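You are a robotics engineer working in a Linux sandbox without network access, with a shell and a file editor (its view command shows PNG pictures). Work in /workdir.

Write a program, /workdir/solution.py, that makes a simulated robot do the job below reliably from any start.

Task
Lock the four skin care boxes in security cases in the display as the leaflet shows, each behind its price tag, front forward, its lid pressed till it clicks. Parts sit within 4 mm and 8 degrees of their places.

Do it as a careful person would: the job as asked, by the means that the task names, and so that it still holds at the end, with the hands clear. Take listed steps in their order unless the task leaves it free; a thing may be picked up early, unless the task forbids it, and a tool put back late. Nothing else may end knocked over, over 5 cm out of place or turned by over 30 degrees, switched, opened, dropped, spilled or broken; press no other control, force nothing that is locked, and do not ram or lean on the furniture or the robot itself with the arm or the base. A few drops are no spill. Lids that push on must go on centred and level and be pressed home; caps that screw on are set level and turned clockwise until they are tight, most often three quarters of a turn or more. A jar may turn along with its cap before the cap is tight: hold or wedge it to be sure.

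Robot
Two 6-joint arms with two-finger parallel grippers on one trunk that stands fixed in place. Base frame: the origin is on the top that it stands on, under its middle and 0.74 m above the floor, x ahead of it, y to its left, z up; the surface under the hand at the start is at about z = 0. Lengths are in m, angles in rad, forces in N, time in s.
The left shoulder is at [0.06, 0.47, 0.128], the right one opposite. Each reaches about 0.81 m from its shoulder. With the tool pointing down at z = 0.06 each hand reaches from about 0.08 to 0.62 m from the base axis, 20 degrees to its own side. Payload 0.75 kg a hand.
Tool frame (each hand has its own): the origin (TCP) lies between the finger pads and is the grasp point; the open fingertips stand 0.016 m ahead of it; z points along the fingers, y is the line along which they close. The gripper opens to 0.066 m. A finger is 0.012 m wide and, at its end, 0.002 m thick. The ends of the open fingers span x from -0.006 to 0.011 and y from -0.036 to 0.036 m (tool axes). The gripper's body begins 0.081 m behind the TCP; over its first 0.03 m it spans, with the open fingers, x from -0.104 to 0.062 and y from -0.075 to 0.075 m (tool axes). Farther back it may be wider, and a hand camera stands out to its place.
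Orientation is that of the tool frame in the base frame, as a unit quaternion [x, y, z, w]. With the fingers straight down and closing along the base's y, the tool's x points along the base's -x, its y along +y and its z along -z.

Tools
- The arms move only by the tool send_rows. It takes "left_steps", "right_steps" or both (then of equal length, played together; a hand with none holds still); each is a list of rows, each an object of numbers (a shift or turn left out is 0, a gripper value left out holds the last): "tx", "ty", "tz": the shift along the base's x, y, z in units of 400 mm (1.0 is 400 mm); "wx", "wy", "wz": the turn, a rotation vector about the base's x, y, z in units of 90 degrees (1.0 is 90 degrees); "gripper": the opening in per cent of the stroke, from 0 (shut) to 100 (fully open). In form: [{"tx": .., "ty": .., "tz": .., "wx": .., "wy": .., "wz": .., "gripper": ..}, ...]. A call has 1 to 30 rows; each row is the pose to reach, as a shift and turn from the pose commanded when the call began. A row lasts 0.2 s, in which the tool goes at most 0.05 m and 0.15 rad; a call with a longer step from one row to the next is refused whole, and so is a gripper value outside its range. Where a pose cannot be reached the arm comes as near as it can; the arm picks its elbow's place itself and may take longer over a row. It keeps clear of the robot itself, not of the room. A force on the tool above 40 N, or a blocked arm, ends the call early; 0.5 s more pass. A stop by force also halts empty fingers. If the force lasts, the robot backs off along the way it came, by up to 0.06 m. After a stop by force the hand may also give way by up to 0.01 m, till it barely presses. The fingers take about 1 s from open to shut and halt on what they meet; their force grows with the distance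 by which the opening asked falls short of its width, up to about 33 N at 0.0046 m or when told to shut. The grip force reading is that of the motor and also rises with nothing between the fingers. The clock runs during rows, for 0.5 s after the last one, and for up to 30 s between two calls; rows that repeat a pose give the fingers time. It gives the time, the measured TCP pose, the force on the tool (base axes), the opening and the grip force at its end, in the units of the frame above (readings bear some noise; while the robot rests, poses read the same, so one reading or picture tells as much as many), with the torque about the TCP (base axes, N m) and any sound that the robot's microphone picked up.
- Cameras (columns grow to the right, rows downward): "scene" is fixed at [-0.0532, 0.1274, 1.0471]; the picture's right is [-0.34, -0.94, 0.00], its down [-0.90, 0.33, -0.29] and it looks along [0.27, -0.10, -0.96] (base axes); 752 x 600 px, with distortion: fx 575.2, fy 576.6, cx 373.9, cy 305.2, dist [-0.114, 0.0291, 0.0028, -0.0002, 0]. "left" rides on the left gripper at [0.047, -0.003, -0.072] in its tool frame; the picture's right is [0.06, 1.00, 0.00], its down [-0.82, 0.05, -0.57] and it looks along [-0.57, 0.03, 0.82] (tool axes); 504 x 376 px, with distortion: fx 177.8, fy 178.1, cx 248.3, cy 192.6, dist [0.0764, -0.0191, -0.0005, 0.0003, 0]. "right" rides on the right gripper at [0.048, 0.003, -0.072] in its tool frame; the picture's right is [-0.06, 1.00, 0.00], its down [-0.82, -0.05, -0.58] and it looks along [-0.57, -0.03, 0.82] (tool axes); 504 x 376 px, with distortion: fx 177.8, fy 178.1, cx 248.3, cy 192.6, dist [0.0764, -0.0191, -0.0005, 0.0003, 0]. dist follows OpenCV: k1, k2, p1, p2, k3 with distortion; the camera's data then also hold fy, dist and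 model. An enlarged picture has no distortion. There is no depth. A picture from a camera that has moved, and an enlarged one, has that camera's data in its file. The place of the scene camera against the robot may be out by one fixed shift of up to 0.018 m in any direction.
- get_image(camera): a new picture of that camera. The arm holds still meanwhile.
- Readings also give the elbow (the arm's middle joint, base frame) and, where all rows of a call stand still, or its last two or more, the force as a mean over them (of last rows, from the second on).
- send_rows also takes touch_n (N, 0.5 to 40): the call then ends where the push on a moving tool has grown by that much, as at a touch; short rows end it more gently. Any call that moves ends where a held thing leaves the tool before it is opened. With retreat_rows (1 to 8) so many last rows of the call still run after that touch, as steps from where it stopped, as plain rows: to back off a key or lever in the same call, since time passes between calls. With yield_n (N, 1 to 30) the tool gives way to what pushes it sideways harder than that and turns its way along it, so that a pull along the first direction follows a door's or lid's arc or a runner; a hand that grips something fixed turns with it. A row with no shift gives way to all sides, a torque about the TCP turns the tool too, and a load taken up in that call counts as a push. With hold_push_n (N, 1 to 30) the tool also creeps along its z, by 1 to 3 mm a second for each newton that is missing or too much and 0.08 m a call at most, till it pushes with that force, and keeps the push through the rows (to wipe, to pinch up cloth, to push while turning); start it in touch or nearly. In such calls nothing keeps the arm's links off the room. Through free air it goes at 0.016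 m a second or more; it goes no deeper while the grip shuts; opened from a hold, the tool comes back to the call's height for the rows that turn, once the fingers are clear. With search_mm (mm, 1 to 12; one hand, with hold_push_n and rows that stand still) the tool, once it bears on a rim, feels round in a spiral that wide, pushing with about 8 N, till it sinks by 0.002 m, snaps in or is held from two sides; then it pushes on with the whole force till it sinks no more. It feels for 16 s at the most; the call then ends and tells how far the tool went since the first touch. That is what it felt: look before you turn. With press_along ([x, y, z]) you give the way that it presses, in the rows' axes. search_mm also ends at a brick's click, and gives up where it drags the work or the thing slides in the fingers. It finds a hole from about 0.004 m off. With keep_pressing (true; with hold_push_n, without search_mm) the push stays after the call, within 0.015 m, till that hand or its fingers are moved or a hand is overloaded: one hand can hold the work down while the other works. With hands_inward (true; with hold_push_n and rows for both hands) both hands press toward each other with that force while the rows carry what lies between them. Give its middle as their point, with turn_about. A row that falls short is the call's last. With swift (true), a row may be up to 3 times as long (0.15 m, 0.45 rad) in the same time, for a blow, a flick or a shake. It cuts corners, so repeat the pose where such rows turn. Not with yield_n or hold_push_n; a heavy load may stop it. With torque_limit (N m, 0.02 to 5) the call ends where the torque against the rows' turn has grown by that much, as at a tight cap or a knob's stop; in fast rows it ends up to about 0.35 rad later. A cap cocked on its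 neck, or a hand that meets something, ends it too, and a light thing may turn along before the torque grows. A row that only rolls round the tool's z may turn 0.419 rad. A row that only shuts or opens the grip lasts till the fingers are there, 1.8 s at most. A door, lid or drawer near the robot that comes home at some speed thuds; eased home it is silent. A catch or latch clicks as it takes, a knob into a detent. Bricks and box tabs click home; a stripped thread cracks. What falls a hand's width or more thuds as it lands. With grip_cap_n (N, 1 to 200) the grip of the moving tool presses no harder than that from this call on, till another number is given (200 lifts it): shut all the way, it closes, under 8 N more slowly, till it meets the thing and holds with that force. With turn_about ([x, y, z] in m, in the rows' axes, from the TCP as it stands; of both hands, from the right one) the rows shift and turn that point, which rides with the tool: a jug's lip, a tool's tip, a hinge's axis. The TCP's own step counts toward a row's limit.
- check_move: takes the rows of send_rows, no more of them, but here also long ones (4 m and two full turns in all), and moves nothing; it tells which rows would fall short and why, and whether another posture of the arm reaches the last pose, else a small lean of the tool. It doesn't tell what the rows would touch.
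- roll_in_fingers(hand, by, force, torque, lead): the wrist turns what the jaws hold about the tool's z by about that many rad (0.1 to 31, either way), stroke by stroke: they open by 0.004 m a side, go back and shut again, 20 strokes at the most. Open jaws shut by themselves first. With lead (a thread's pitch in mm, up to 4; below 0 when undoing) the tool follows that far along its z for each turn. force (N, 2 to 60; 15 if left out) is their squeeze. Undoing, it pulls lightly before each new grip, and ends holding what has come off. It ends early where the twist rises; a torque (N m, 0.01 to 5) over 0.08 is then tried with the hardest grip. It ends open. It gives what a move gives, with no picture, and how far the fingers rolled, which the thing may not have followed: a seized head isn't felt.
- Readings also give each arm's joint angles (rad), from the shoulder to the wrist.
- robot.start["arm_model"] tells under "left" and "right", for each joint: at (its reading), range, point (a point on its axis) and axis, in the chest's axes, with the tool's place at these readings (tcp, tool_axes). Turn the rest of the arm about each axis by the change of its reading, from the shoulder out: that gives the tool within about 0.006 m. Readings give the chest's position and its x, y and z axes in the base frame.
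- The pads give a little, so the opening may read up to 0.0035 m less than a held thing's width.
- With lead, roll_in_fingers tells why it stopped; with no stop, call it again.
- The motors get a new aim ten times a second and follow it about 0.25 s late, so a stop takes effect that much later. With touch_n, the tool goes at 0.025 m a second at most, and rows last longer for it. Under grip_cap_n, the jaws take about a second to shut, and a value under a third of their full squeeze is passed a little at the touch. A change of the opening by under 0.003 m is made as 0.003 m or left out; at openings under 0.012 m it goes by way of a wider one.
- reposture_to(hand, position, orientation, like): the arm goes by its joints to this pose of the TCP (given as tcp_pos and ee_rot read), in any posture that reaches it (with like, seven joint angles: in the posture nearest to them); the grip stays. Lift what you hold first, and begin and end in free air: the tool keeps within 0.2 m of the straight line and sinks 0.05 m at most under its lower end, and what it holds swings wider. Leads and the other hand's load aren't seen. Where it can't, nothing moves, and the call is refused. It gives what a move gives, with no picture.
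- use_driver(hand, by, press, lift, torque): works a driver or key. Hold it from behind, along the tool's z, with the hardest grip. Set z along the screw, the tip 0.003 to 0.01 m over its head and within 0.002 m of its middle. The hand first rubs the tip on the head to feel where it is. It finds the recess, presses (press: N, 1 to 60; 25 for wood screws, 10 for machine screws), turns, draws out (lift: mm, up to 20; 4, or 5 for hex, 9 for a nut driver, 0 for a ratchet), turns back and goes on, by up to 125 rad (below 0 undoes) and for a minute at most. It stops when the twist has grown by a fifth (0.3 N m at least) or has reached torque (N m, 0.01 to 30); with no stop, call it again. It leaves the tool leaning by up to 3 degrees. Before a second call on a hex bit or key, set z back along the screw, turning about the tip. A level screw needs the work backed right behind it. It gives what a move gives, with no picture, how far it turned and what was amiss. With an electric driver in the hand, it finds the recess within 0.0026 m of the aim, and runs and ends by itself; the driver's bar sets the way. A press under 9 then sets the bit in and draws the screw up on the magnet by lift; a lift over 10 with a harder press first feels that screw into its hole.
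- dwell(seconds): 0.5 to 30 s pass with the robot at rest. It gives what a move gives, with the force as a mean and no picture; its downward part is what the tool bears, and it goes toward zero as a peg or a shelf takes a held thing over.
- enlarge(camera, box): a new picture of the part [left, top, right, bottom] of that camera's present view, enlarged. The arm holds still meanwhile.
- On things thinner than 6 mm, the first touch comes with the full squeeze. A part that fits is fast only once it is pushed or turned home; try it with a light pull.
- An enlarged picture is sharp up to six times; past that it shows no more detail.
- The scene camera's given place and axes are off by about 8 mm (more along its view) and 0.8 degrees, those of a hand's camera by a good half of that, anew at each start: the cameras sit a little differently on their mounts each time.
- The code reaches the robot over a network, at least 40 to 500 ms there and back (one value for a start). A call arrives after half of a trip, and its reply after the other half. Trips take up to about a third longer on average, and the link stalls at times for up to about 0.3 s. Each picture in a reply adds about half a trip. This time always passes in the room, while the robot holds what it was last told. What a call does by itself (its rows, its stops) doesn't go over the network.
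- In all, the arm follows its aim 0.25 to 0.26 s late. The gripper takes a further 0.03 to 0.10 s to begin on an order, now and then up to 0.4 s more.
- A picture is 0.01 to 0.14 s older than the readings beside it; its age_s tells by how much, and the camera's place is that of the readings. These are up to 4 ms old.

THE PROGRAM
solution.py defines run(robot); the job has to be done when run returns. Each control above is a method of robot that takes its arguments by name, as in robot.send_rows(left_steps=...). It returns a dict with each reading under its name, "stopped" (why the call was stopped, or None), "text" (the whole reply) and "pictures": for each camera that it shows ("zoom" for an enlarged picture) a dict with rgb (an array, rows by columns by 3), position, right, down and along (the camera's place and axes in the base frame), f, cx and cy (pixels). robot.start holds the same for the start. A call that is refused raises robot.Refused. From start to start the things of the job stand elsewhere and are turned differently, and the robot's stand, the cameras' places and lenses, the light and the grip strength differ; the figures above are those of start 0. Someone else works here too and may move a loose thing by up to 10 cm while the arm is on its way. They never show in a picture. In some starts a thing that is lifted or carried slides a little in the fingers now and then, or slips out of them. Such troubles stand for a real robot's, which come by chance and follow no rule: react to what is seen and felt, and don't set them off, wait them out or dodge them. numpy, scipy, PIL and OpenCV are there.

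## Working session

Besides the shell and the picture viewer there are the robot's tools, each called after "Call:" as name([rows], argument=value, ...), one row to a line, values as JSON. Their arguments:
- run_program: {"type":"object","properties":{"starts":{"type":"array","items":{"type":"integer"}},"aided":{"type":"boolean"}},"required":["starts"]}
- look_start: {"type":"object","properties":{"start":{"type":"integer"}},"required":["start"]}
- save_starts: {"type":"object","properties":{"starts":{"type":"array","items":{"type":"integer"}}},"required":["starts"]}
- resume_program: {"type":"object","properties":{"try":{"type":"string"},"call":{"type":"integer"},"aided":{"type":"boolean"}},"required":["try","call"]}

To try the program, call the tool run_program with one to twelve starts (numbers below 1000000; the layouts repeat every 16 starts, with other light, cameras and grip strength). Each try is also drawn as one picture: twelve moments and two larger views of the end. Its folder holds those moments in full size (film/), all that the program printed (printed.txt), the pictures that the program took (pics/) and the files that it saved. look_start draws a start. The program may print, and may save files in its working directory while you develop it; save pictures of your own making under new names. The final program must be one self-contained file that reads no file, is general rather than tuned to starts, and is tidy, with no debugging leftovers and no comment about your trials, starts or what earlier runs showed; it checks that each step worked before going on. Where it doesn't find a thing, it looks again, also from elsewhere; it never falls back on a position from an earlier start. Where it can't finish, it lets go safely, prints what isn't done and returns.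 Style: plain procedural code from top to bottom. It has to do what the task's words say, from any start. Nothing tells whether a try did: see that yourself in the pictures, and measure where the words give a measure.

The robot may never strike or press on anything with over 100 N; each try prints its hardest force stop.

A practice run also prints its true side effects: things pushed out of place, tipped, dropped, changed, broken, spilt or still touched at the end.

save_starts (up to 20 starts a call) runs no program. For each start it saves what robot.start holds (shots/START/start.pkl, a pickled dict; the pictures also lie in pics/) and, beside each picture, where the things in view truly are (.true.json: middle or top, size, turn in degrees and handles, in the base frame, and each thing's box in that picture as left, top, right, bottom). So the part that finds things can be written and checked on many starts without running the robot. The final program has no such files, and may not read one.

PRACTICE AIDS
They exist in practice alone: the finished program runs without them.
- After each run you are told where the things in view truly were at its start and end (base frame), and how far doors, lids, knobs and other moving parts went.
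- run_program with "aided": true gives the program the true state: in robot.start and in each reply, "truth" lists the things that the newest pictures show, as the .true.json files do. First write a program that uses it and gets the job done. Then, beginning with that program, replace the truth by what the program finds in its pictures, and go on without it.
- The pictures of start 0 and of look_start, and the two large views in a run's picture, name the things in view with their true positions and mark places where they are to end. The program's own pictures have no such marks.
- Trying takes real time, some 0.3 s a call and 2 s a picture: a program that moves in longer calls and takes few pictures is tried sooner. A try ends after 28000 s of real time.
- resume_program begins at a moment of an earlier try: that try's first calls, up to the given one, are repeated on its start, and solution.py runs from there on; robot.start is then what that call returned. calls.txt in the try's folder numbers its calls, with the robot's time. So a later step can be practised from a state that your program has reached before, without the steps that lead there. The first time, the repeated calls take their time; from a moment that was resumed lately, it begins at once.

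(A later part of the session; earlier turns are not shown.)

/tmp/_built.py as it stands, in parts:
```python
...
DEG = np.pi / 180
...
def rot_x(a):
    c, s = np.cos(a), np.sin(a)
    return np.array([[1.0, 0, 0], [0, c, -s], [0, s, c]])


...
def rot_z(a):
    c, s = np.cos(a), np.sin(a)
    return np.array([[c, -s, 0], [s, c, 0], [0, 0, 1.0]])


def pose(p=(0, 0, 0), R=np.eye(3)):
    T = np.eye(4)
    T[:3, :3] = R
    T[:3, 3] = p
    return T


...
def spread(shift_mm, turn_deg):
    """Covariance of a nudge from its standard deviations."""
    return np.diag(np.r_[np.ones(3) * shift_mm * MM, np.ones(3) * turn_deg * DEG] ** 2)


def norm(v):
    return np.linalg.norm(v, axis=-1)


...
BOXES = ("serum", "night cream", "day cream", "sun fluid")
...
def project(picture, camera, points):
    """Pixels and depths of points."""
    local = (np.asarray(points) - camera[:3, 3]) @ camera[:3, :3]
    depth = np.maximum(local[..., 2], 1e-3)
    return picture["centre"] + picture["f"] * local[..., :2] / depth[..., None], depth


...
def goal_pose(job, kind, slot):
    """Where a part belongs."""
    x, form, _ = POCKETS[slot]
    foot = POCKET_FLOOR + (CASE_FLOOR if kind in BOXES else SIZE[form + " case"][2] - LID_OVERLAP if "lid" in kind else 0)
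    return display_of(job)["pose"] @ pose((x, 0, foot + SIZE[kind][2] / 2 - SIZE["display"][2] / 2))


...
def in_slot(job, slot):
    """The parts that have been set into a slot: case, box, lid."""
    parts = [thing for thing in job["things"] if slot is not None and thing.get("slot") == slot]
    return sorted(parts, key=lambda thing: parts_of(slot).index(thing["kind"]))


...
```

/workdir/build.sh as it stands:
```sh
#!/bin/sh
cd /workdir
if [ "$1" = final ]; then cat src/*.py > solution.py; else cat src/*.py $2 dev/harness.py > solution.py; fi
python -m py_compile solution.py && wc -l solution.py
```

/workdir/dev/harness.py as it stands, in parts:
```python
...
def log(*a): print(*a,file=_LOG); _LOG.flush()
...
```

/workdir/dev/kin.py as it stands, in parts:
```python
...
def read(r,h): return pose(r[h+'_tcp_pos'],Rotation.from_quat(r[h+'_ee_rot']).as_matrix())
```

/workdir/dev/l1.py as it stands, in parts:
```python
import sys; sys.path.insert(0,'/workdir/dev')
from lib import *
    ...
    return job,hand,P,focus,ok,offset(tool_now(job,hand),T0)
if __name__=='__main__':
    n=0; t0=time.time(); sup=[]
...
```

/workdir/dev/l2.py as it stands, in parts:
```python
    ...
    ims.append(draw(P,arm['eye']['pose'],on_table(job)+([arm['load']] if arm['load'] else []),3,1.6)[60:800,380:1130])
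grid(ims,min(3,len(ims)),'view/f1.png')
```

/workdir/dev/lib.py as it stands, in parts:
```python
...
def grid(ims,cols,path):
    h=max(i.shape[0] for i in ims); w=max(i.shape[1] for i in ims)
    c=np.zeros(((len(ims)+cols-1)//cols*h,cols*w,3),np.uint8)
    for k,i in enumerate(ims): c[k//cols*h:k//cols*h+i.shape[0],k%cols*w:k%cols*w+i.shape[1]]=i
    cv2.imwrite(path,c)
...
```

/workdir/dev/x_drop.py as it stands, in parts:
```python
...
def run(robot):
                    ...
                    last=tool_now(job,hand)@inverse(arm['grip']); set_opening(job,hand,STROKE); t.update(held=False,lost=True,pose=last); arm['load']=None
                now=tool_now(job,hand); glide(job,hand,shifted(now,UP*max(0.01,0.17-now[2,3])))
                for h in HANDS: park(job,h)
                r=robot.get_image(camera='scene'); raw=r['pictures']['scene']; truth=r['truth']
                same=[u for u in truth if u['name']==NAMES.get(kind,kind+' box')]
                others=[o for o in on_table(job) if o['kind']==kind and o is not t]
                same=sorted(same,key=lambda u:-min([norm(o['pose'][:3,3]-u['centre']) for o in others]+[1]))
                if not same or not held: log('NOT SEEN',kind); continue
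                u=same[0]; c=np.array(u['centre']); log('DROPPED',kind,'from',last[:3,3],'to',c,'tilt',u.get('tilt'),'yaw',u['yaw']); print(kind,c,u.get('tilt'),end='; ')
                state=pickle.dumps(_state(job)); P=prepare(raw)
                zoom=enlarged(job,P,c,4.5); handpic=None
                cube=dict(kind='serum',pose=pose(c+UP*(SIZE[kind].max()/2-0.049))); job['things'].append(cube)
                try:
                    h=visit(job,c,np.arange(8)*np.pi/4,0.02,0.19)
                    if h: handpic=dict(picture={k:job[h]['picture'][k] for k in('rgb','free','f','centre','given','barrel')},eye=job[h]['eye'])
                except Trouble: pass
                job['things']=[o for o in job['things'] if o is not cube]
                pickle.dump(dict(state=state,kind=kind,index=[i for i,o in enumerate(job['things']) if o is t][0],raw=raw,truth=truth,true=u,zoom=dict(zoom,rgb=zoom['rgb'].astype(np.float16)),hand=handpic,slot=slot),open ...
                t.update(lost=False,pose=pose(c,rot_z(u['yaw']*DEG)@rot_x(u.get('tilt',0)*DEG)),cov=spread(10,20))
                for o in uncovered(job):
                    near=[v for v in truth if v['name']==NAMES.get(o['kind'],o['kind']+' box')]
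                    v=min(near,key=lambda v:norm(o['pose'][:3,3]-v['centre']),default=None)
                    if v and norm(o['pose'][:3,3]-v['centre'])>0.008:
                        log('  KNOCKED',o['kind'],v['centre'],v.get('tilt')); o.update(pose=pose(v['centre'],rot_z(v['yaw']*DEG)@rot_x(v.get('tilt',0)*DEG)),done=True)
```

Call:
run_program(starts=[44,45,46,47,34,17], aided=true)

```text
start 44: the program ran to its end; ended at 54 s after 29 calls; force stops 0; side effects: none; picture: runs/016_start44/film.png
truly, at the start (base frame, m): tall security case middle [0.286, 0.268, 0.043], turned -78.0 degrees; serum box middle [0.112, -0.152, 0.049], turned -68.0 degrees; wide security case middle [0.315, 0.18, 0.025], turned -78.0 degrees; night cream box middle [0.355, -0.4, 0.031], turned -79.0 degrees; wide security case middle [0.355, -0.04, 0.025], turned -99.0 degrees; day cream box middle [0.38, 0.063, 0.031], turned 149.0 degrees; tall security case middle [0.405, -0.183, 0.043], turned -130.0 degrees; sun fluid box middle [0.254, 0.421, 0.049], turned -102.0 degrees; tall lock lid middle [0.072, 0.139, 0.017], turned 43.0 degrees; wide lock lid middle [0.125, 0.328, 0.017], turned -79.0 degrees; wide lock lid middle [0.185, -0.268, 0.017], turned -120.0 degrees; tall lock lid middle [0.235, -0.438, 0.017], turned 76.0 degrees; security case leaflet middle [0.585, -0.048, 0.133], turned -86.0 degrees
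truly, at the end (base frame, m): tall security case middle [0.286, 0.268, 0.043], turned -78.0 degrees; serum box middle [0.112, -0.152, 0.049], turned -68.0 degrees; wide security case middle [0.237, 0.035, 0.051], turned 125.0 degrees; night cream box middle [0.355, -0.4, 0.031], turned -79.0 degrees; wide security case middle [0.355, -0.04, 0.025], turned -99.0 degrees; day cream box middle [0.38, 0.063, 0.031], turned 149.0 degrees; tall security case middle [0.405, -0.183, 0.043], turned -130.0 degrees; tall lock lid middle [0.072, 0.139, 0.017], turned 43.0 degrees; wide lock lid middle [0.125, 0.328, 0.017], turned -79.0 degrees; wide lock lid middle [0.185, -0.268, 0.017], turned -120.0 degrees; tall lock lid middle [0.235, -0.438, 0.017], turned 76.0 degrees; security case leaflet middle [0.585, -0.048, 0.133], turned -86.0 degrees; shelf divider middle [0.285, -0.9, 0.037], turned -90.0 degrees; shelf divider middle [0.285, -0.942, 0.037], turned -90.0 degrees; shelf divider middle [0.285, -0.984, 0.037], turned -90.0 degrees
wide case [0.237 0.035 0.051] 0; CRASH 7 else 0)
  File "solution.py", line 425, in align
    fits.append(fit([picture], dict(camera, pose=guess, prior=eye), start, (8, 6, 4, 3, 2, 2) if blur > 4 else (5, 3, 2, 2), others))
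  File "solution.py", line 324, in fit
    trusts = [np.linalg.inv(body["cov"]) for body in bodies]
KeyError: 'cov'
1 troubles ['the left arm fell short: injected: the held thing left the t']

start 45: the program ran to its end; ended at 128 s after 70 calls; force stops 0; side effects: none; picture: runs/016_start45/film.png
truly, at the start (base frame, m): tall security case middle [0.358, 0.318, 0.043], turned -88.0 degrees; serum box middle [0.128, -0.228, 0.049], turned -105.0 degrees; wide security case middle [0.366, 0.175, 0.025], turned 38.0 degrees; night cream box middle [0.426, -0.361, 0.031], turned -71.0 degrees; wide security case middle [0.387, -0.088, 0.025], turned -17.0 degrees; day cream box middle [0.376, 0.036, 0.031], turned -115.0 degrees; tall security case middle [0.385, -0.287, 0.043], turned -81.0 degrees; sun fluid box middle [0.436, 0.293, 0.049], turned -54.0 degrees; tall lock lid middle [0.148, 0.161, 0.017], turned -71.0 degrees; wide lock lid middle [0.193, 0.311, 0.017], turned -83.0 degrees; wide lock lid middle [0.248, -0.396, 0.017], turned -119.0 degrees; tall lock lid middle [0.339, -0.438, 0.017], turned -129.0 degrees; security case leaflet middle [0.586, -0.101, 0.133], turned -86.0 degrees
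truly, at the end (base frame, m): tall security case middle [0.331, 0.177, 0.043], turned -144.0 degrees; serum box middle [0.128, -0.228, 0.049], turned -105.0 degrees; wide security case middle [0.265, 0.004, 0.033], turned -90.0 degrees; night cream box middle [0.426, -0.361, 0.031], turned -71.0 degrees; wide security case middle [0.265, -0.085, 0.033], turned 90.0 degrees; day cream box middle [0.376, 0.036, 0.031], turned -115.0 degrees; tall security case middle [0.385, -0.287, 0.043], turned -81.0 degrees; sun fluid box middle [0.436, 0.293, 0.049], turned -54.0 degrees; tall lock lid middle [0.148, 0.161, 0.017], turned -71.0 degrees; wide lock lid middle [0.193, 0.311, 0.017], turned -83.0 degrees; wide lock lid middle [0.248, -0.396, 0.017], turned -119.0 degrees; tall lock lid middle [0.339, -0.438, 0.017], turned -129.0 degrees; security case leaflet middle [0.586, -0.101, 0.133], turned -86.0 degrees; shelf divider middle [0.335, -0.9, 0.037], turned -90.0 degrees; shelf divider middle [0.335, -0.942, 0.037], turned -90.0 degrees; shelf divider middle [0.335, -0.984, 0.037], turned -90.0 degrees
tall case [0.331 0.177 0.043] 0; CRASH 7 else 0)
  File "solution.py", line 425, in align
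    fits.append(fit([picture], dict(camera, pose=guess, prior=eye), start, (8, 6, 4, 3, 2, 2) if blur > 4 else (5, 3, 2, 2), others))
  File "solution.py", line 324, in fit
    trusts = [np.linalg.inv(body["cov"]) for body in bodies]
KeyError: 'cov'
1 troubles ['the left arm fell short: injected: the held thing left the t']

start 46: the program ran to its end; ended at 58 s after 27 calls; force stops 0; side effects: none; picture: runs/016_start46/film.png
truly, at the start (base frame, m): tall security case middle [0.279, 0.293, 0.043], turned -75.0 degrees; serum box middle [0.043, -0.187, 0.049], turned -111.0 degrees; wide security case middle [0.285, 0.131, 0.025], turned 52.0 degrees; night cream box middle [0.23, -0.367, 0.031], turned -106.0 degrees; wide security case middle [0.324, -0.15, 0.025], turned -77.0 degrees; day cream box middle [0.304, 0.024, 0.031], turned -75.0 degrees; tall security case middle [0.256, -0.251, 0.043], turned -98.0 degrees; sun fluid box middle [0.369, 0.295, 0.049], turned 120.0 degrees; tall lock lid middle [0.197, 0.184, 0.017], turned -103.0 degrees; wide lock lid middle [0.096, 0.286, 0.017], turned -70.0 degrees; wide lock lid middle [0.052, -0.327, 0.017], turned -76.0 degrees; tall lock lid middle [0.285, -0.474, 0.017], turned -113.0 degrees; security case leaflet middle [0.518, -0.087, 0.133], turned -79.0 degrees
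truly, at the end (base frame, m): tall security case middle [0.279, 0.293, 0.043], turned -75.0 degrees; serum box middle [0.043, -0.187, 0.049], turned -111.0 degrees; wide security case middle [0.25, 0.07, 0.024], turned -92.0 degrees; night cream box middle [0.23, -0.367, 0.031], turned -106.0 degrees; wide security case middle [0.324, -0.15, 0.025], turned -77.0 degrees; day cream box middle [0.304, 0.024, 0.031], turned -76.0 degrees; tall security case middle [0.256, -0.251, 0.043], turned -98.0 degrees; sun fluid box middle [0.369, 0.295, 0.049], turned 120.0 degrees; tall lock lid middle [0.197, 0.184, 0.017], turned -103.0 degrees; wide lock lid middle [0.096, 0.286, 0.017], turned -70.0 degrees; wide lock lid middle [0.052, -0.327, 0.017], turned -76.0 degrees; tall lock lid middle [0.285, -0.474, 0.017], turned -113.0 degrees; security case leaflet middle [0.518, -0.087, 0.133], turned -79.0 degrees; shelf divider middle [0.235, -0.9, 0.037], turned -90.0 degrees; shelf divider middle [0.235, -0.942, 0.037], turned -90.0 degrees; shelf divider middle [0.235, -0.984, 0.037], turned -90.0 degrees
wide case [0.25  0.07  0.024] 90; CRASH 7 else 0)
  File "solution.py", line 425, in align
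    fits.append(fit([picture], dict(camera, pose=guess, prior=eye), start, (8, 6, 4, 3, 2, 2) if blur > 4 else (5, 3, 2, 2), others))
  File "solution.py", line 324, in fit
    trusts = [np.linalg.inv(body["cov"]) for body in bodies]
KeyError: 'cov'
1 troubles ['the left arm fell short: injected: the held thing left the t']

start 47: the program ran to its end; ended at 110 s after 60 calls; force stops 0; side effects: none; picture: runs/016_start47/film.png
truly, at the start (base frame, m): tall security case middle [0.467, 0.302, 0.043], turned -45.0 degrees; serum box middle [0.219, -0.17, 0.049], turned -69.0 degrees; wide security case middle [0.461, 0.217, 0.025], turned -100.0 degrees; night cream box middle [0.408, -0.298, 0.031], turned -90.0 degrees; wide security case middle [0.386, -0.065, 0.025], turned -93.0 degrees; day cream box middle [0.384, 0.15, 0.031], turned -111.0 degrees; tall security case middle [0.333, -0.2, 0.043], turned -112.0 degrees; sun fluid box middle [0.451, 0.467, 0.049], turned -52.0 degrees; tall lock lid middle [0.172, 0.27, 0.017], turned -89.0 degrees; wide lock lid middle [0.233, 0.428, 0.017], turned -160.0 degrees; wide lock lid middle [0.175, -0.319, 0.017], turned -57.0 degrees; tall lock lid middle [0.219, -0.415, 0.017], turned -101.0 degrees; security case leaflet middle [0.553, -0.063, 0.133], turned -88.0 degrees
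truly, at the end (base frame, m): tall security case middle [0.265, 0.177, 0.051], turned 90.0 degrees; serum box middle [0.219, -0.17, 0.049], turned -69.0 degrees; wide security case middle [0.265, 0.104, 0.033], turned -90.0 degrees; night cream box middle [0.408, -0.298, 0.031], turned -90.0 degrees; wide security case middle [0.386, -0.065, 0.025], turned -93.0 degrees; day cream box middle [0.384, 0.15, 0.031], turned -111.0 degrees; tall security case middle [0.348, -0.187, 0.021], turned 33.0 degrees; sun fluid box middle [0.451, 0.467, 0.049], turned -52.0 degrees; tall lock lid middle [0.172, 0.27, 0.017], turned -89.0 degrees; wide lock lid middle [0.233, 0.428, 0.017], turned -160.0 degrees; wide lock lid middle [0.175, -0.319, 0.017], turned -57.0 degrees; tall lock lid middle [0.219, -0.415, 0.017], turned -101.0 degrees; security case leaflet middle [0.553, -0.063, 0.133], turned -88.0 degrees
tall case [ 0.348 -0.187  0.021] 90; CRASH 7 else 0)
  File "solution.py", line 425, in align
    fits.append(fit([picture], dict(camera, pose=guess, prior=eye), start, (8, 6, 4, 3, 2, 2) if blur > 4 else (5, 3, 2, 2), others))
  File "solution.py", line 324, in fit
    trusts = [np.linalg.inv(body["cov"]) for body in bodies]
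KeyError: 'cov'
1 troubles ['the right arm fell short: injected: the held thing left the ']

start 34: the program ran to its end; ended at 188 s after 114 calls; force stops 0; side effects: none; picture: runs/016_start34/film.png
truly, at the start (base frame, m): tall security case middle [0.372, 0.374, 0.043], turned -52.0 degrees; serum box middle [0.262, -0.201, 0.049], turned 58.0 degrees; wide security case middle [0.394, 0.216, 0.025], turned 42.0 degrees; night cream box middle [0.383, -0.353, 0.031], turned -91.0 degrees; wide security case middle [0.372, -0.015, 0.025], turned -104.0 degrees; day cream box middle [0.379, 0.098, 0.031], turned -82.0 degrees; tall security case middle [0.343, -0.216, 0.043], turned -109.0 degrees; sun fluid box middle [0.419, 0.301, 0.049], turned -85.0 degrees; tall lock lid middle [0.142, 0.16, 0.017], turned 119.0 degrees; wide lock lid middle [0.224, 0.351, 0.017], turned -125.0 degrees; wide lock lid middle [0.297, -0.328, 0.017], turned -121.0 degrees; tall lock lid middle [0.297, -0.433, 0.017], turned -86.0 degrees; security case leaflet middle [0.621, 0.089, 0.133], turned -100.0 degrees
truly, at the end (base frame, m): tall security case middle [0.266, 0.127, 0.051], turned 90.0 degrees; serum box middle [0.262, -0.201, 0.049], turned 58.0 degrees; wide security case middle [0.265, 0.055, 0.033], turned 90.0 degrees; night cream box middle [0.264, 0.055, 0.043], turned -90.0 degrees; wide security case middle [0.265, -0.035, 0.033], turned -90.0 degrees; day cream box middle [0.371, 0.087, 0.031], turned -91.0 degrees; tall security case middle [0.266, -0.106, 0.051], turned 0.0 degrees; sun fluid box middle [0.419, 0.301, 0.049], turned -85.0 degrees; tall lock lid middle [0.142, 0.16, 0.017], turned 119.0 degrees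; wide lock lid middle [0.224, 0.351, 0.017], turned -125.0 degrees; wide lock lid middle [0.297, -0.328, 0.017], turned -121.0 degrees; tall lock lid middle [0.297, -0.433, 0.017], turned -86.0 degrees; security case leaflet middle [0.621, 0.089, 0.133], turned -100.0 degrees; shelf divider middle [0.335, -0.85, 0.037], turned -90.0 degrees; shelf divider middle [0.335, -0.892, 0.037], turned -90.0 degrees; shelf divider middle [0.335, -0.934, 0.037], turned -90.0 degrees
day cream [0.371 0.087 0.031] 0; CRASH 7 else 0)
  File "solution.py", line 425, in align
    fits.append(fit([picture], dict(camera, pose=guess, prior=eye), start, (8, 6, 4, 3, 2, 2) if blur > 4 else (5, 3, 2, 2), others))
  File "solution.py", line 324, in fit
    trusts = [np.linalg.inv(body["cov"]) for body in bodies]
KeyError: 'cov'
1 troubles ['the left arm fell short: injected: the held thing left the t']

start 17: the program ran to its end; ended at 81 s after 51 calls; force stops 0; side effects: none; picture: runs/016_start17/film.png
truly, at the start (base frame, m): tall security case middle [0.339, 0.383, 0.043], turned 133.0 degrees; serum box middle [0.115, -0.245, 0.049], turned -80.0 degrees; wide security case middle [0.407, 0.199, 0.025], turned -114.0 degrees; night cream box middle [0.299, -0.35, 0.031], turned -92.0 degrees; wide security case middle [0.328, -0.074, 0.025], turned -75.0 degrees; day cream box middle [0.33, 0.059, 0.031], turned -172.0 degrees; tall security case middle [0.223, -0.211, 0.043], turned -120.0 degrees; sun fluid box middle [0.395, 0.309, 0.049], turned -42.0 degrees; tall lock lid middle [0.302, 0.136, 0.017], turned -81.0 degrees; wide lock lid middle [0.117, 0.225, 0.017], turned -99.0 degrees; wide lock lid middle [0.077, -0.326, 0.017], turned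 -71.0 degrees; tall lock lid middle [0.279, -0.44, 0.017], turned 43.0 degrees; security case leaflet middle [0.537, -0.127, 0.133], turned -71.0 degrees; shelf divider middle [0.285, -0.85, 0.037], turned -90.0 degrees
truly, at the end (base frame, m): tall security case middle [0.339, 0.383, 0.043], turned 133.0 degrees; serum box middle [0.115, -0.245, 0.049], turned -80.0 degrees; wide security case middle [0.214, 0.054, 0.033], turned 90.0 degrees; night cream box middle [0.299, -0.35, 0.031], turned -92.0 degrees; wide security case middle [0.296, -0.057, 0.025], turned -89.0 degrees; day cream box middle [0.33, 0.059, 0.031], turned -172.0 degrees; tall security case middle [0.223, -0.211, 0.043], turned -120.0 degrees; sun fluid box middle [0.395, 0.309, 0.049], turned -42.0 degrees; tall lock lid middle [0.302, 0.136, 0.017], turned -81.0 degrees; wide lock lid middle [0.117, 0.225, 0.017], turned -99.0 degrees; wide lock lid middle [0.077, -0.326, 0.017], turned -71.0 degrees; tall lock lid middle [0.279, -0.44, 0.017], turned 43.0 degrees; security case leaflet middle [0.537, -0.127, 0.133], turned -71.0 degrees
wide case [ 0.296 -0.057  0.025] 0; CRASH 7 else 0)
  File "solution.py", line 425, in align
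    fits.append(fit([picture], dict(camera, pose=guess, prior=eye), start, (8, 6, 4, 3, 2, 2) if blur > 4 else (5, 3, 2, 2), others))
  File "solution.py", line 324, in fit
    trusts = [np.linalg.inv(body["cov"]) for body in bodies]
KeyError: 'cov'
1 troubles ['the right arm fell short: injected: the held thing left the ']
```

```bash
cd /workdir && python - <<'EOF'
s=open('dev/x_drop.py').read()
s=s.replace("0.049)));","0.049)),cov=spread(0.01,0.01));").replace("except Trouble: pass","except Exception: log(traceback.format_exc())").replace("; print(kind,c,u.get('tilt'),end='; ')","")
s=s.replace("                t.update(lost=False,pose=pose(c,rot_z(u['yaw']*DEG)@rot_x(u.get('tilt',0)*DEG)),cov=spread(10,20))\n","""                t.update(lost=False,pose=pose(c,rot_z(u['yaw']*DEG)@rot_x(u.get('tilt',0)*DEG)),cov=spread(10,20))
                if norm(goal_pose(job,kind,slot)[:3,3]-c)<0.006 and len(in_slot(job,slot))==step: t['slot']=slot
""")
open('dev/x_drop.py','w').write(s)
EOF
./build.sh dev dev/x_drop.py
```

```text
1796 solution.py
```

Call:
run_program(starts=[44,46,47,34], aided=true)

```text
start 44: the program ran to its end; ended at 320 s after 181 calls; force stops 0; side effects: none; picture: runs/017_start44/film.png
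truly, at the start (base frame, m): tall security case middle [0.286, 0.268, 0.043], turned -78.0 degrees; serum box middle [0.112, -0.152, 0.049], turned -68.0 degrees; wide security case middle [0.315, 0.18, 0.025], turned -78.0 degrees; night cream box middle [0.355, -0.4, 0.031], turned -79.0 degrees; wide security case middle [0.355, -0.04, 0.025], turned -99.0 degrees; day cream box middle [0.38, 0.063, 0.031], turned 149.0 degrees; tall security case middle [0.405, -0.183, 0.043], turned -130.0 degrees; sun fluid box middle [0.254, 0.421, 0.049], turned -102.0 degrees; tall lock lid middle [0.072, 0.139, 0.017], turned 43.0 degrees; wide lock lid middle [0.125, 0.328, 0.017], turned -79.0 degrees; wide lock lid middle [0.185, -0.268, 0.017], turned -120.0 degrees; tall lock lid middle [0.235, -0.438, 0.017], turned 76.0 degrees; security case leaflet middle [0.585, -0.048, 0.133], turned -86.0 degrees
truly, at the end (base frame, m): tall security case middle [0.286, 0.268, 0.043], turned -78.0 degrees; serum box middle [0.095, -0.038, 0.017], turned -102.0 degrees; wide security case middle [0.249, 0.027, 0.051], turned 131.0 degrees; night cream box middle [0.355, -0.4, 0.031], turned -79.0 degrees; wide security case middle [0.211, -0.085, 0.045], turned 100.0 degrees; day cream box middle [0.38, 0.063, 0.031], turned 149.0 degrees; tall security case middle [0.216, -0.157, 0.051], turned -179.0 degrees; sun fluid box middle [0.217, -0.156, 0.061], turned 90.0 degrees; tall lock lid middle [0.194, 0.164, 0.024], turned -13.0 degrees; wide lock lid middle [0.125, 0.328, 0.017], turned -79.0 degrees; wide lock lid middle [0.314, -0.074, 0.017], turned -79.0 degrees; tall lock lid middle [0.252, -0.407, 0.017], turned 61.0 degrees
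6 troubles ['the left arm fell short: injected: the held thing left the t', 'the right arm fell short: injected: the held thing left the ', 'the right arm fell short: injected: the held thing left the ', 'the right arm fell short: injected: the held thing left the ']

start 46: the program ran to its end; ended at 475 s after 224 calls; force stops 0; side effects: none; picture: runs/017_start46/film.png
truly, at the start (base frame, m): tall security case middle [0.279, 0.293, 0.043], turned -75.0 degrees; serum box middle [0.043, -0.187, 0.049], turned -111.0 degrees; wide security case middle [0.285, 0.131, 0.025], turned 52.0 degrees; night cream box middle [0.23, -0.367, 0.031], turned -106.0 degrees; wide security case middle [0.324, -0.15, 0.025], turned -77.0 degrees; day cream box middle [0.304, 0.024, 0.031], turned -75.0 degrees; tall security case middle [0.256, -0.251, 0.043], turned -98.0 degrees; sun fluid box middle [0.369, 0.295, 0.049], turned 120.0 degrees; tall lock lid middle [0.197, 0.184, 0.017], turned -103.0 degrees; wide lock lid middle [0.096, 0.286, 0.017], turned -70.0 degrees; wide lock lid middle [0.052, -0.327, 0.017], turned -76.0 degrees; tall lock lid middle [0.285, -0.474, 0.017], turned -113.0 degrees; security case leaflet middle [0.518, -0.087, 0.133], turned -79.0 degrees
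truly, at the end (base frame, m): tall security case middle [0.313, 0.317, 0.021], turned -4.0 degrees; serum box middle [0.043, -0.187, 0.049], turned -111.0 degrees; wide security case middle [0.243, 0.043, 0.024], turned 6.0 degrees; night cream box middle [0.259, -0.061, 0.02], turned -95.0 degrees; wide security case middle [0.165, -0.084, 0.033], turned -91.0 degrees; day cream box middle [0.172, -0.083, 0.071], turned -91.0 degrees; tall security case middle [0.166, 0.078, 0.051], turned -180.0 degrees; sun fluid box middle [0.365, 0.137, 0.017], turned -142.0 degrees; tall lock lid middle [0.218, 0.286, 0.017], turned -120.0 degrees; wide lock lid middle [0.196, -0.006, 0.043], turned -38.0 degrees; wide lock lid middle [0.052, -0.327, 0.017], turned -76.0 degrees; tall lock lid middle [0.29, -0.455, 0.017], turned -106.0 degrees; security case leaflet middle [0.518, -0.087, 0.133], turned -79.0 degrees
9 troubles ['the left arm fell short: injected: the held thing left the t', 'the right arm fell short: injected: the held thing left the ', 'the left arm fell short: injected: the held thing left the t', 'the right arm fell short: injected: the held thing left the ']

start 47: the program ran to its end; ended at 350 s after 201 calls; force stops 0; side effects: none; picture: runs/017_start47/film.png
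truly, at the start (base frame, m): tall security case middle [0.467, 0.302, 0.043], turned -45.0 degrees; serum box middle [0.219, -0.17, 0.049], turned -69.0 degrees; wide security case middle [0.461, 0.217, 0.025], turned -100.0 degrees; night cream box middle [0.408, -0.298, 0.031], turned -90.0 degrees; wide security case middle [0.386, -0.065, 0.025], turned -93.0 degrees; day cream box middle [0.384, 0.15, 0.031], turned -111.0 degrees; tall security case middle [0.333, -0.2, 0.043], turned -112.0 degrees; sun fluid box middle [0.451, 0.467, 0.049], turned -52.0 degrees; tall lock lid middle [0.172, 0.27, 0.017], turned -89.0 degrees; wide lock lid middle [0.233, 0.428, 0.017], turned -160.0 degrees; wide lock lid middle [0.175, -0.319, 0.017], turned -57.0 degrees; tall lock lid middle [0.219, -0.415, 0.017], turned -101.0 degrees; security case leaflet middle [0.553, -0.063, 0.133], turned -88.0 degrees
truly, at the end (base frame, m): tall security case middle [0.265, 0.177, 0.051], turned 90.0 degrees; serum box middle [0.294, -0.021, 0.077], turned -57.0 degrees; wide security case middle [0.265, 0.103, 0.033], turned -90.0 degrees; night cream box middle [0.385, -0.064, 0.062], turned -94.0 degrees; wide security case middle [0.391, -0.065, 0.025], turned -94.0 degrees; day cream box middle [0.263, 0.018, 0.039], turned -87.0 degrees; tall security case middle [0.348, -0.193, 0.021], turned 30.0 degrees; sun fluid box middle [0.451, 0.467, 0.049], turned -52.0 degrees; tall lock lid middle [0.192, 0.284, 0.017], turned 159.0 degrees; wide lock lid middle [0.25, 0.408, 0.017], turned -152.0 degrees; wide lock lid middle [0.175, -0.319, 0.017], turned -57.0 degrees; tall lock lid middle [0.221, -0.396, 0.024], turned -117.0 degrees
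7 troubles ['the right arm fell short: injected: the held thing left the ', 'the right arm fell short: injected: the held thing left the ', 'the left arm fell short: injected: the held thing left the t', 'the left arm fell short: injected: the held thing left the t']

start 34: the program ran to its end; ended at 434 s after 266 calls; force stops 0; side effects: none; picture: runs/017_start34/film.png
truly, at the start (base frame, m): tall security case middle [0.372, 0.374, 0.043], turned -52.0 degrees; serum box middle [0.262, -0.201, 0.049], turned 58.0 degrees; wide security case middle [0.394, 0.216, 0.025], turned 42.0 degrees; night cream box middle [0.383, -0.353, 0.031], turned -91.0 degrees; wide security case middle [0.372, -0.015, 0.025], turned -104.0 degrees; day cream box middle [0.379, 0.098, 0.031], turned -82.0 degrees; tall security case middle [0.343, -0.216, 0.043], turned -109.0 degrees; sun fluid box middle [0.419, 0.301, 0.049], turned -85.0 degrees; tall lock lid middle [0.142, 0.16, 0.017], turned 119.0 degrees; wide lock lid middle [0.224, 0.351, 0.017], turned -125.0 degrees; wide lock lid middle [0.297, -0.328, 0.017], turned -121.0 degrees; tall lock lid middle [0.297, -0.433, 0.017], turned -86.0 degrees; security case leaflet middle [0.621, 0.089, 0.133], turned -100.0 degrees
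truly, at the end (base frame, m): tall security case middle [0.266, 0.126, 0.051], turned 90.0 degrees; serum box middle [0.267, 0.125, 0.061], turned -90.0 degrees; wide security case middle [0.265, 0.055, 0.033], turned 90.0 degrees; night cream box middle [0.265, 0.054, 0.043], turned -91.0 degrees; wide security case middle [0.265, -0.035, 0.033], turned -89.0 degrees; day cream box middle [0.357, 0.007, 0.02], turned -58.0 degrees; tall security case middle [0.265, -0.106, 0.051], turned 0.0 degrees; sun fluid box middle [0.265, -0.105, 0.061], turned -90.0 degrees; tall lock lid middle [0.142, 0.162, 0.017], turned 119.0 degrees; wide lock lid middle [0.265, 0.055, 0.068], turned -89.0 degrees; wide lock lid middle [0.325, -0.135, 0.028], turned -108.0 degrees; tall lock lid middle [0.301, -0.426, 0.017], turned -80.0 degrees
5 troubles ['the left arm fell short: injected: the held thing left the t', 'the left arm fell short: injected: the held thing left the t', 'the right arm fell short: injected: the held thing left the ', 'the left arm fell short: injected: the held thing left the t']
```

```bash
cd /workdir && cat > dev/d0.py <<'EOF'
import sys; sys.path.insert(0,'/workdir/dev')
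from lib import *
def drops(pat='017_*'):
    for f in sorted(glob.glob('/workdir/runs/%s/drop_*.pkl'%pat)):
        D=pickle.load(open(f,'rb')); D['name']=f.split('_start')[1].replace('/drop_','.')[:-4]; D['job']=pickle.loads(D['state']); D['zoom']['rgb']=D['zoom']['rgb'].astype(np.float32); yield D
if __name__=='__main__':
    ims=[]
    for D in drops():
        u=D['true']; Z=D['zoom']; job=D['job']; t=job['things'][D['index']]
        print(D['name'],D['kind'],'from',t['pose'][:3,3],'to',u['centre'],'tilt',u.get('tilt'),'moved %.0f'%(norm(t['pose'][:2,3]-u['centre'][:2])*1000))
        uv,dp=project(Z,job['scene']['pose'],np.array(u['centre'])); r=int(0.085*Z['f']/dp)
        im=cv2.getRectSubPix(np.clip(Z['rgb']*1.4,0,255).astype(np.uint8),(2*r,2*r),tuple(map(float,uv)))[:,:,::-1]
        im=cv2.resize(im,(260,260),interpolation=cv2.INTER_AREA); cv2.putText(im,D['name']+' '+D['kind'],(3,14),0,0.5,(0,255,255),1); ims.append(im)
    grid(ims,7,'view/f1.png')
EOF
python dev/d0.py; grep -h -E "KNOCKED|NOT SEEN" runs/017_*/log.txt
```

```text
34.0 day cream from [ 0.264 -0.035  0.112] to [0.357, 0.007, 0.02] tilt 90 moved 102
34.1 wide lid from [0.263 0.053 0.101] to [0.265, 0.055, 0.068] tilt 0 moved 2
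34.2 wide lid from [ 0.298 -0.098  0.16 ] to [0.325, -0.135, 0.028] tilt 29 moved 46
34.3 tall lid from [0.148 0.159 0.15 ] to [0.142, 0.162, 0.017] tilt 0 moved 7
34.4 tall lid from [ 0.309 -0.409  0.153] to [0.301, -0.426, 0.017] tilt 0 moved 19
44.0 wide case from [0.239 0.032 0.075] to [0.24, 0.04, 0.051] tilt 0 moved 8
44.1 wide case from [ 0.229 -0.075  0.073] to [0.215, -0.083, 0.046] tilt 35 moved 16
44.2 serum from [0.212 0.07  0.153] to [0.095, -0.038, 0.017] tilt 90 moved 159
44.3 wide lid from [ 0.218 -0.081  0.113] to [0.314, -0.074, 0.017] tilt 180 moved 96
44.4 tall lid from [0.216 0.08  0.138] to [0.194, 0.164, 0.024] tilt 90 moved 87
44.5 tall lid from [ 0.267 -0.33   0.161] to [0.252, -0.407, 0.017] tilt 0 moved 79
46.0 wide case from [0.167 0.006 0.109] to [0.199, 0.029, 0.051] tilt 0 moved 40
46.1 wide case from [ 0.165 -0.084  0.063] to [0.165, -0.084, 0.033] tilt 0 moved 0
46.2 tall case from [0.327 0.114 0.14 ] to [0.313, 0.317, 0.021] tilt 90 moved 204
46.3 night cream from [0.163 0.005 0.102] to [0.259, -0.061, 0.02] tilt 90 moved 117
46.4 day cream from [ 0.178 -0.085  0.093] to [0.171, -0.083, 0.071] tilt 51 moved 7
46.5 sun fluid from [0.316 0.047 0.148] to [0.365, 0.137, 0.017] tilt 90 moved 102
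46.6 wide lid from [0.166 0.005 0.1  ] to [0.196, -0.006, 0.043] tilt 0 moved 32
46.7 tall lid from [0.193 0.162 0.129] to [0.218, 0.286, 0.017] tilt 0 moved 126
46.8 tall lid from [ 0.307 -0.374  0.072] to [0.29, -0.455, 0.017] tilt 0 moved 83
47.0 tall case from [ 0.294 -0.1    0.093] to [0.348, -0.193, 0.021] tilt 90 moved 107
47.1 night cream from [0.343 0.027 0.122] to [0.385, -0.064, 0.062] tilt 55 moved 100
47.2 day cream from [0.263 0.014 0.102] to [0.263, 0.015, 0.039] tilt 0 moved 1
47.3 serum from [0.296 0.073 0.191] to [0.294, -0.021, 0.077] tilt 22 moved 94
47.4 wide lid from [0.287 0.332 0.157] to [0.25, 0.408, 0.017] tilt 0 moved 85
47.5 tall lid from [0.265 0.179 0.138] to [0.192, 0.284, 0.017] tilt 180 moved 128
47.6 tall lid from [ 0.289 -0.286  0.196] to [0.221, -0.396, 0.024] tilt 90 moved 129
  KNOCKED wide case [0.249, 0.027, 0.051] 0
  KNOCKED wide case [0.24, 0.041, 0.024] 90
  KNOCKED day cream [0.172, -0.083, 0.071] 51
  KNOCKED wide case [0.386, -0.065, 0.025] 0
```

View /workdir/view/f1.png

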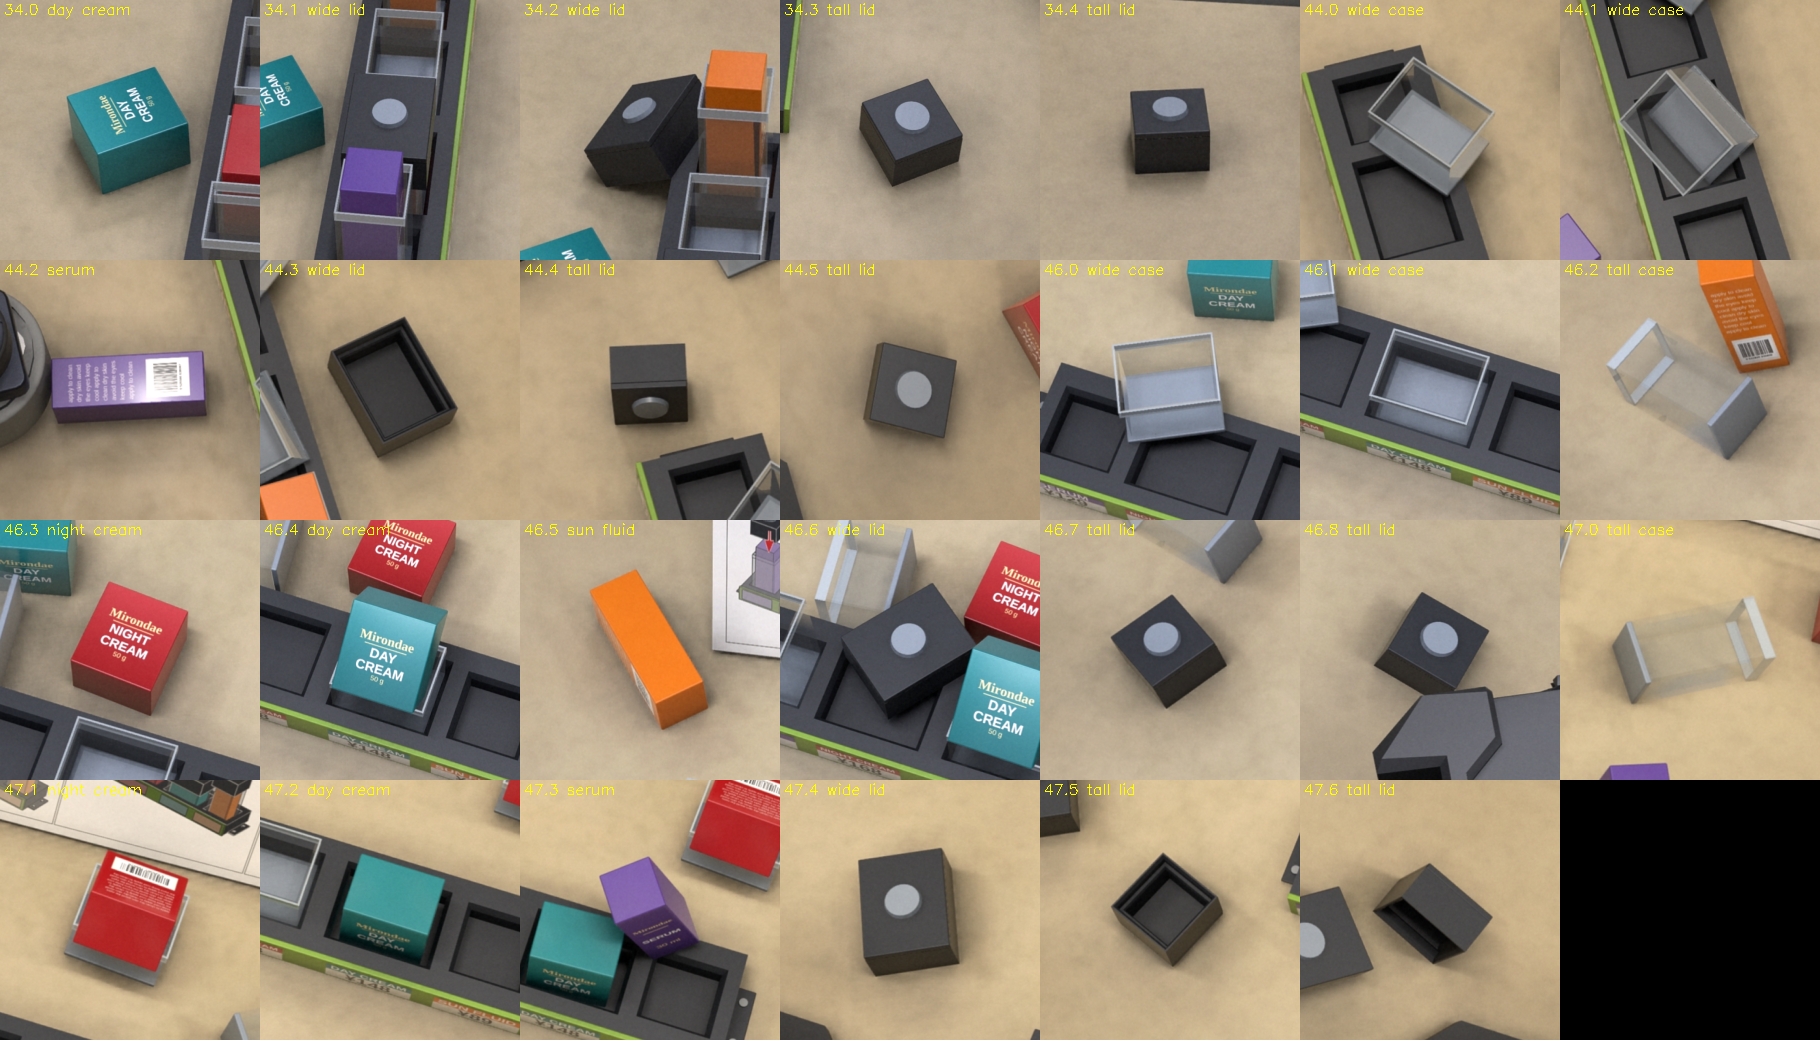

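```bash
cd /workdir && grep -A9 "PICK.*sun fluid" runs/017_start44/log.txt | cut -c1-150; python - <<'EOF'
exec(open('/workdir/dev/lib.py').read())
m=pickle.load(open('runs/017_start34/moves.pkl','rb'))
print([(n,r['heard']) for n,name,kw,r in m if r.get('heard')])
for f in sorted(glob.glob('runs/017_start44/state_0*.pkl'))[:1]:
    job=pickle.load(open(f,'rb'))
    for t in job['things']:
        if t['kind'] in BOXES: print(t['kind'],t.get('read'),np.degrees(np.arctan2(t['pose'][1,0],t['pose'][0,0])).round())
EOF
grep -n INJECT runs/017_start34/log.txt; grep -B8 "DROPPED wide lid" runs/017_start34/log.txt | head -9 | cut -c1-100; ls runs/017_start44/pics | grep zoom.png | head -8
```

```text
PICK #83 t=158 sun fluid [0.254 0.425 0.049] left tilt -36 cost 2.7 slot 3 
  L019 #85 t=162 l ok 0.0s arm[  3.0   1.0  -0.5 |-0.09 -0.66 -0.07] sf:1.00/55
  L020 #87 t=164 l ok 0.0s arm[ -0.4  -0.0  -0.1 | 0.40 -0.05  0.02] sf:0.94/70
  gripped 33.2 force 33
  L021 #91 t=174 l ok 0.1s arm[ -2.8   0.3  -1.6 |-0.23  0.67  0.01] inhand[  0.6   0.5  -0.7 |-0.81 -0.01  0.46] goal[ -2.3   2.6  90.6 | 0.42 -0.47 
  L022 #93 t=175 l ok 0.1s arm[  0.3  -0.1   0.0 |-0.04 -0.11 -0.01] inhand[  0.5  -0.2  -0.6 |-0.20 -0.15 -0.01] goal[ -0.8   0.6  80.3 | 0.59  0.09 
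  L023 #95 t=177 l ok 0.5s arm[ -0.2   0.0  -0.1 | 0.04  0.07 -0.08] inhand[  0.0   0.3   0.4 | 0.57  0.41  0.13] goal[  0.5  -0.5  71.5 | 1.69  0.56 
  L024 #99 t=182 l ok 0.1s arm[ -0.5  -0.4   0.7 |-0.07 -0.14  0.10] d:0.87/49 nc:1.00/6 sf:0.93/57 wl:0.95/28 tl:0.97/21 tc:1.00/19
  PUT slot 3 [  1.4  -0.6  -0.0 |-0.00 -0.00  0.44]
PICK #101 t=182 wide lid [ 0.186 -0.267  0.017] right tilt -9 cost 2.3 slot 2 
[]
serum None 21.0
night cream True -79.0
day cream True 149.0
sun fluid None 78.0
65:  INJECT drop in row 9 of 14
96:  INJECT drop in row 18 of 20
106:  INJECT drop in row 10 of 20
116:  INJECT drop in row 4 of 28
126:  INJECT drop in row 6 of 27
PICK #187 t=269 wide lid [0.224 0.352 0.017] left tilt -0 cost 0.0 slot 1 
  L060 #189 t=278 l ok 0.0s arm[ -1.4   2.3  -1.9 | 0.21  0.40  0.08] wl:0.93/82
  L061 #191 t=280 l ok 0.0s arm[  1.1  -0.4   0.3 | 0.25 -0.15 -0.09] wl:0.97/82
  L062 #193 t=281 l ok 0.0s arm[ -0.1   0.1   0.0 | 0.08 -0.05  0.01] wl:0.99/80
  gripped 53.4 force 34
  INJECT drop in row 18 of 20
   #196 t=289 send_rows STOPPED injected: the held thing left the tool 
  TROUBLE the left arm fell short: injected: the held thing left the tool
DROPPED wide lid from [0.263 0.053 0.101] to [0.265 0.055 0.068] tilt 0 yaw -89.0
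005_zoom.png
006_zoom.png
007_zoom.png
008_zoom.png
009_zoom.png
010_zoom.png
032_zoom.png
060_zoom.png
```

```bash
cd /workdir && cat > dev/d1.py <<'EOF'
from d0 import *
ims=[];hs=[]
for D in drops():
    if D['name'] not in sys.argv[1:]: continue
    u=D['true']; job=D['job']
    for P,cam,out in((D['zoom'],job['scene']['pose'],ims),)+(((D['hand']['picture'],D['hand']['eye']['pose'],hs),) if D['hand'] else ()):
        uv,dp=project(P,cam,np.array(u['centre'])); r=int(0.065*P['f']/dp)
        im=cv2.getRectSubPix(np.clip(P['rgb']*1.4,0,255).astype(np.uint8),(2*r,2*r),tuple(map(float,uv)))[:,:,::-1]
        out.append(cv2.resize(im,(380,380),interpolation=cv2.INTER_CUBIC))
grid(ims+hs,len(ims),'view/f1.png')
EOF
python dev/d1.py 46.2 47.0 44.1 44.3 47.6
```

```text
(no output)
```

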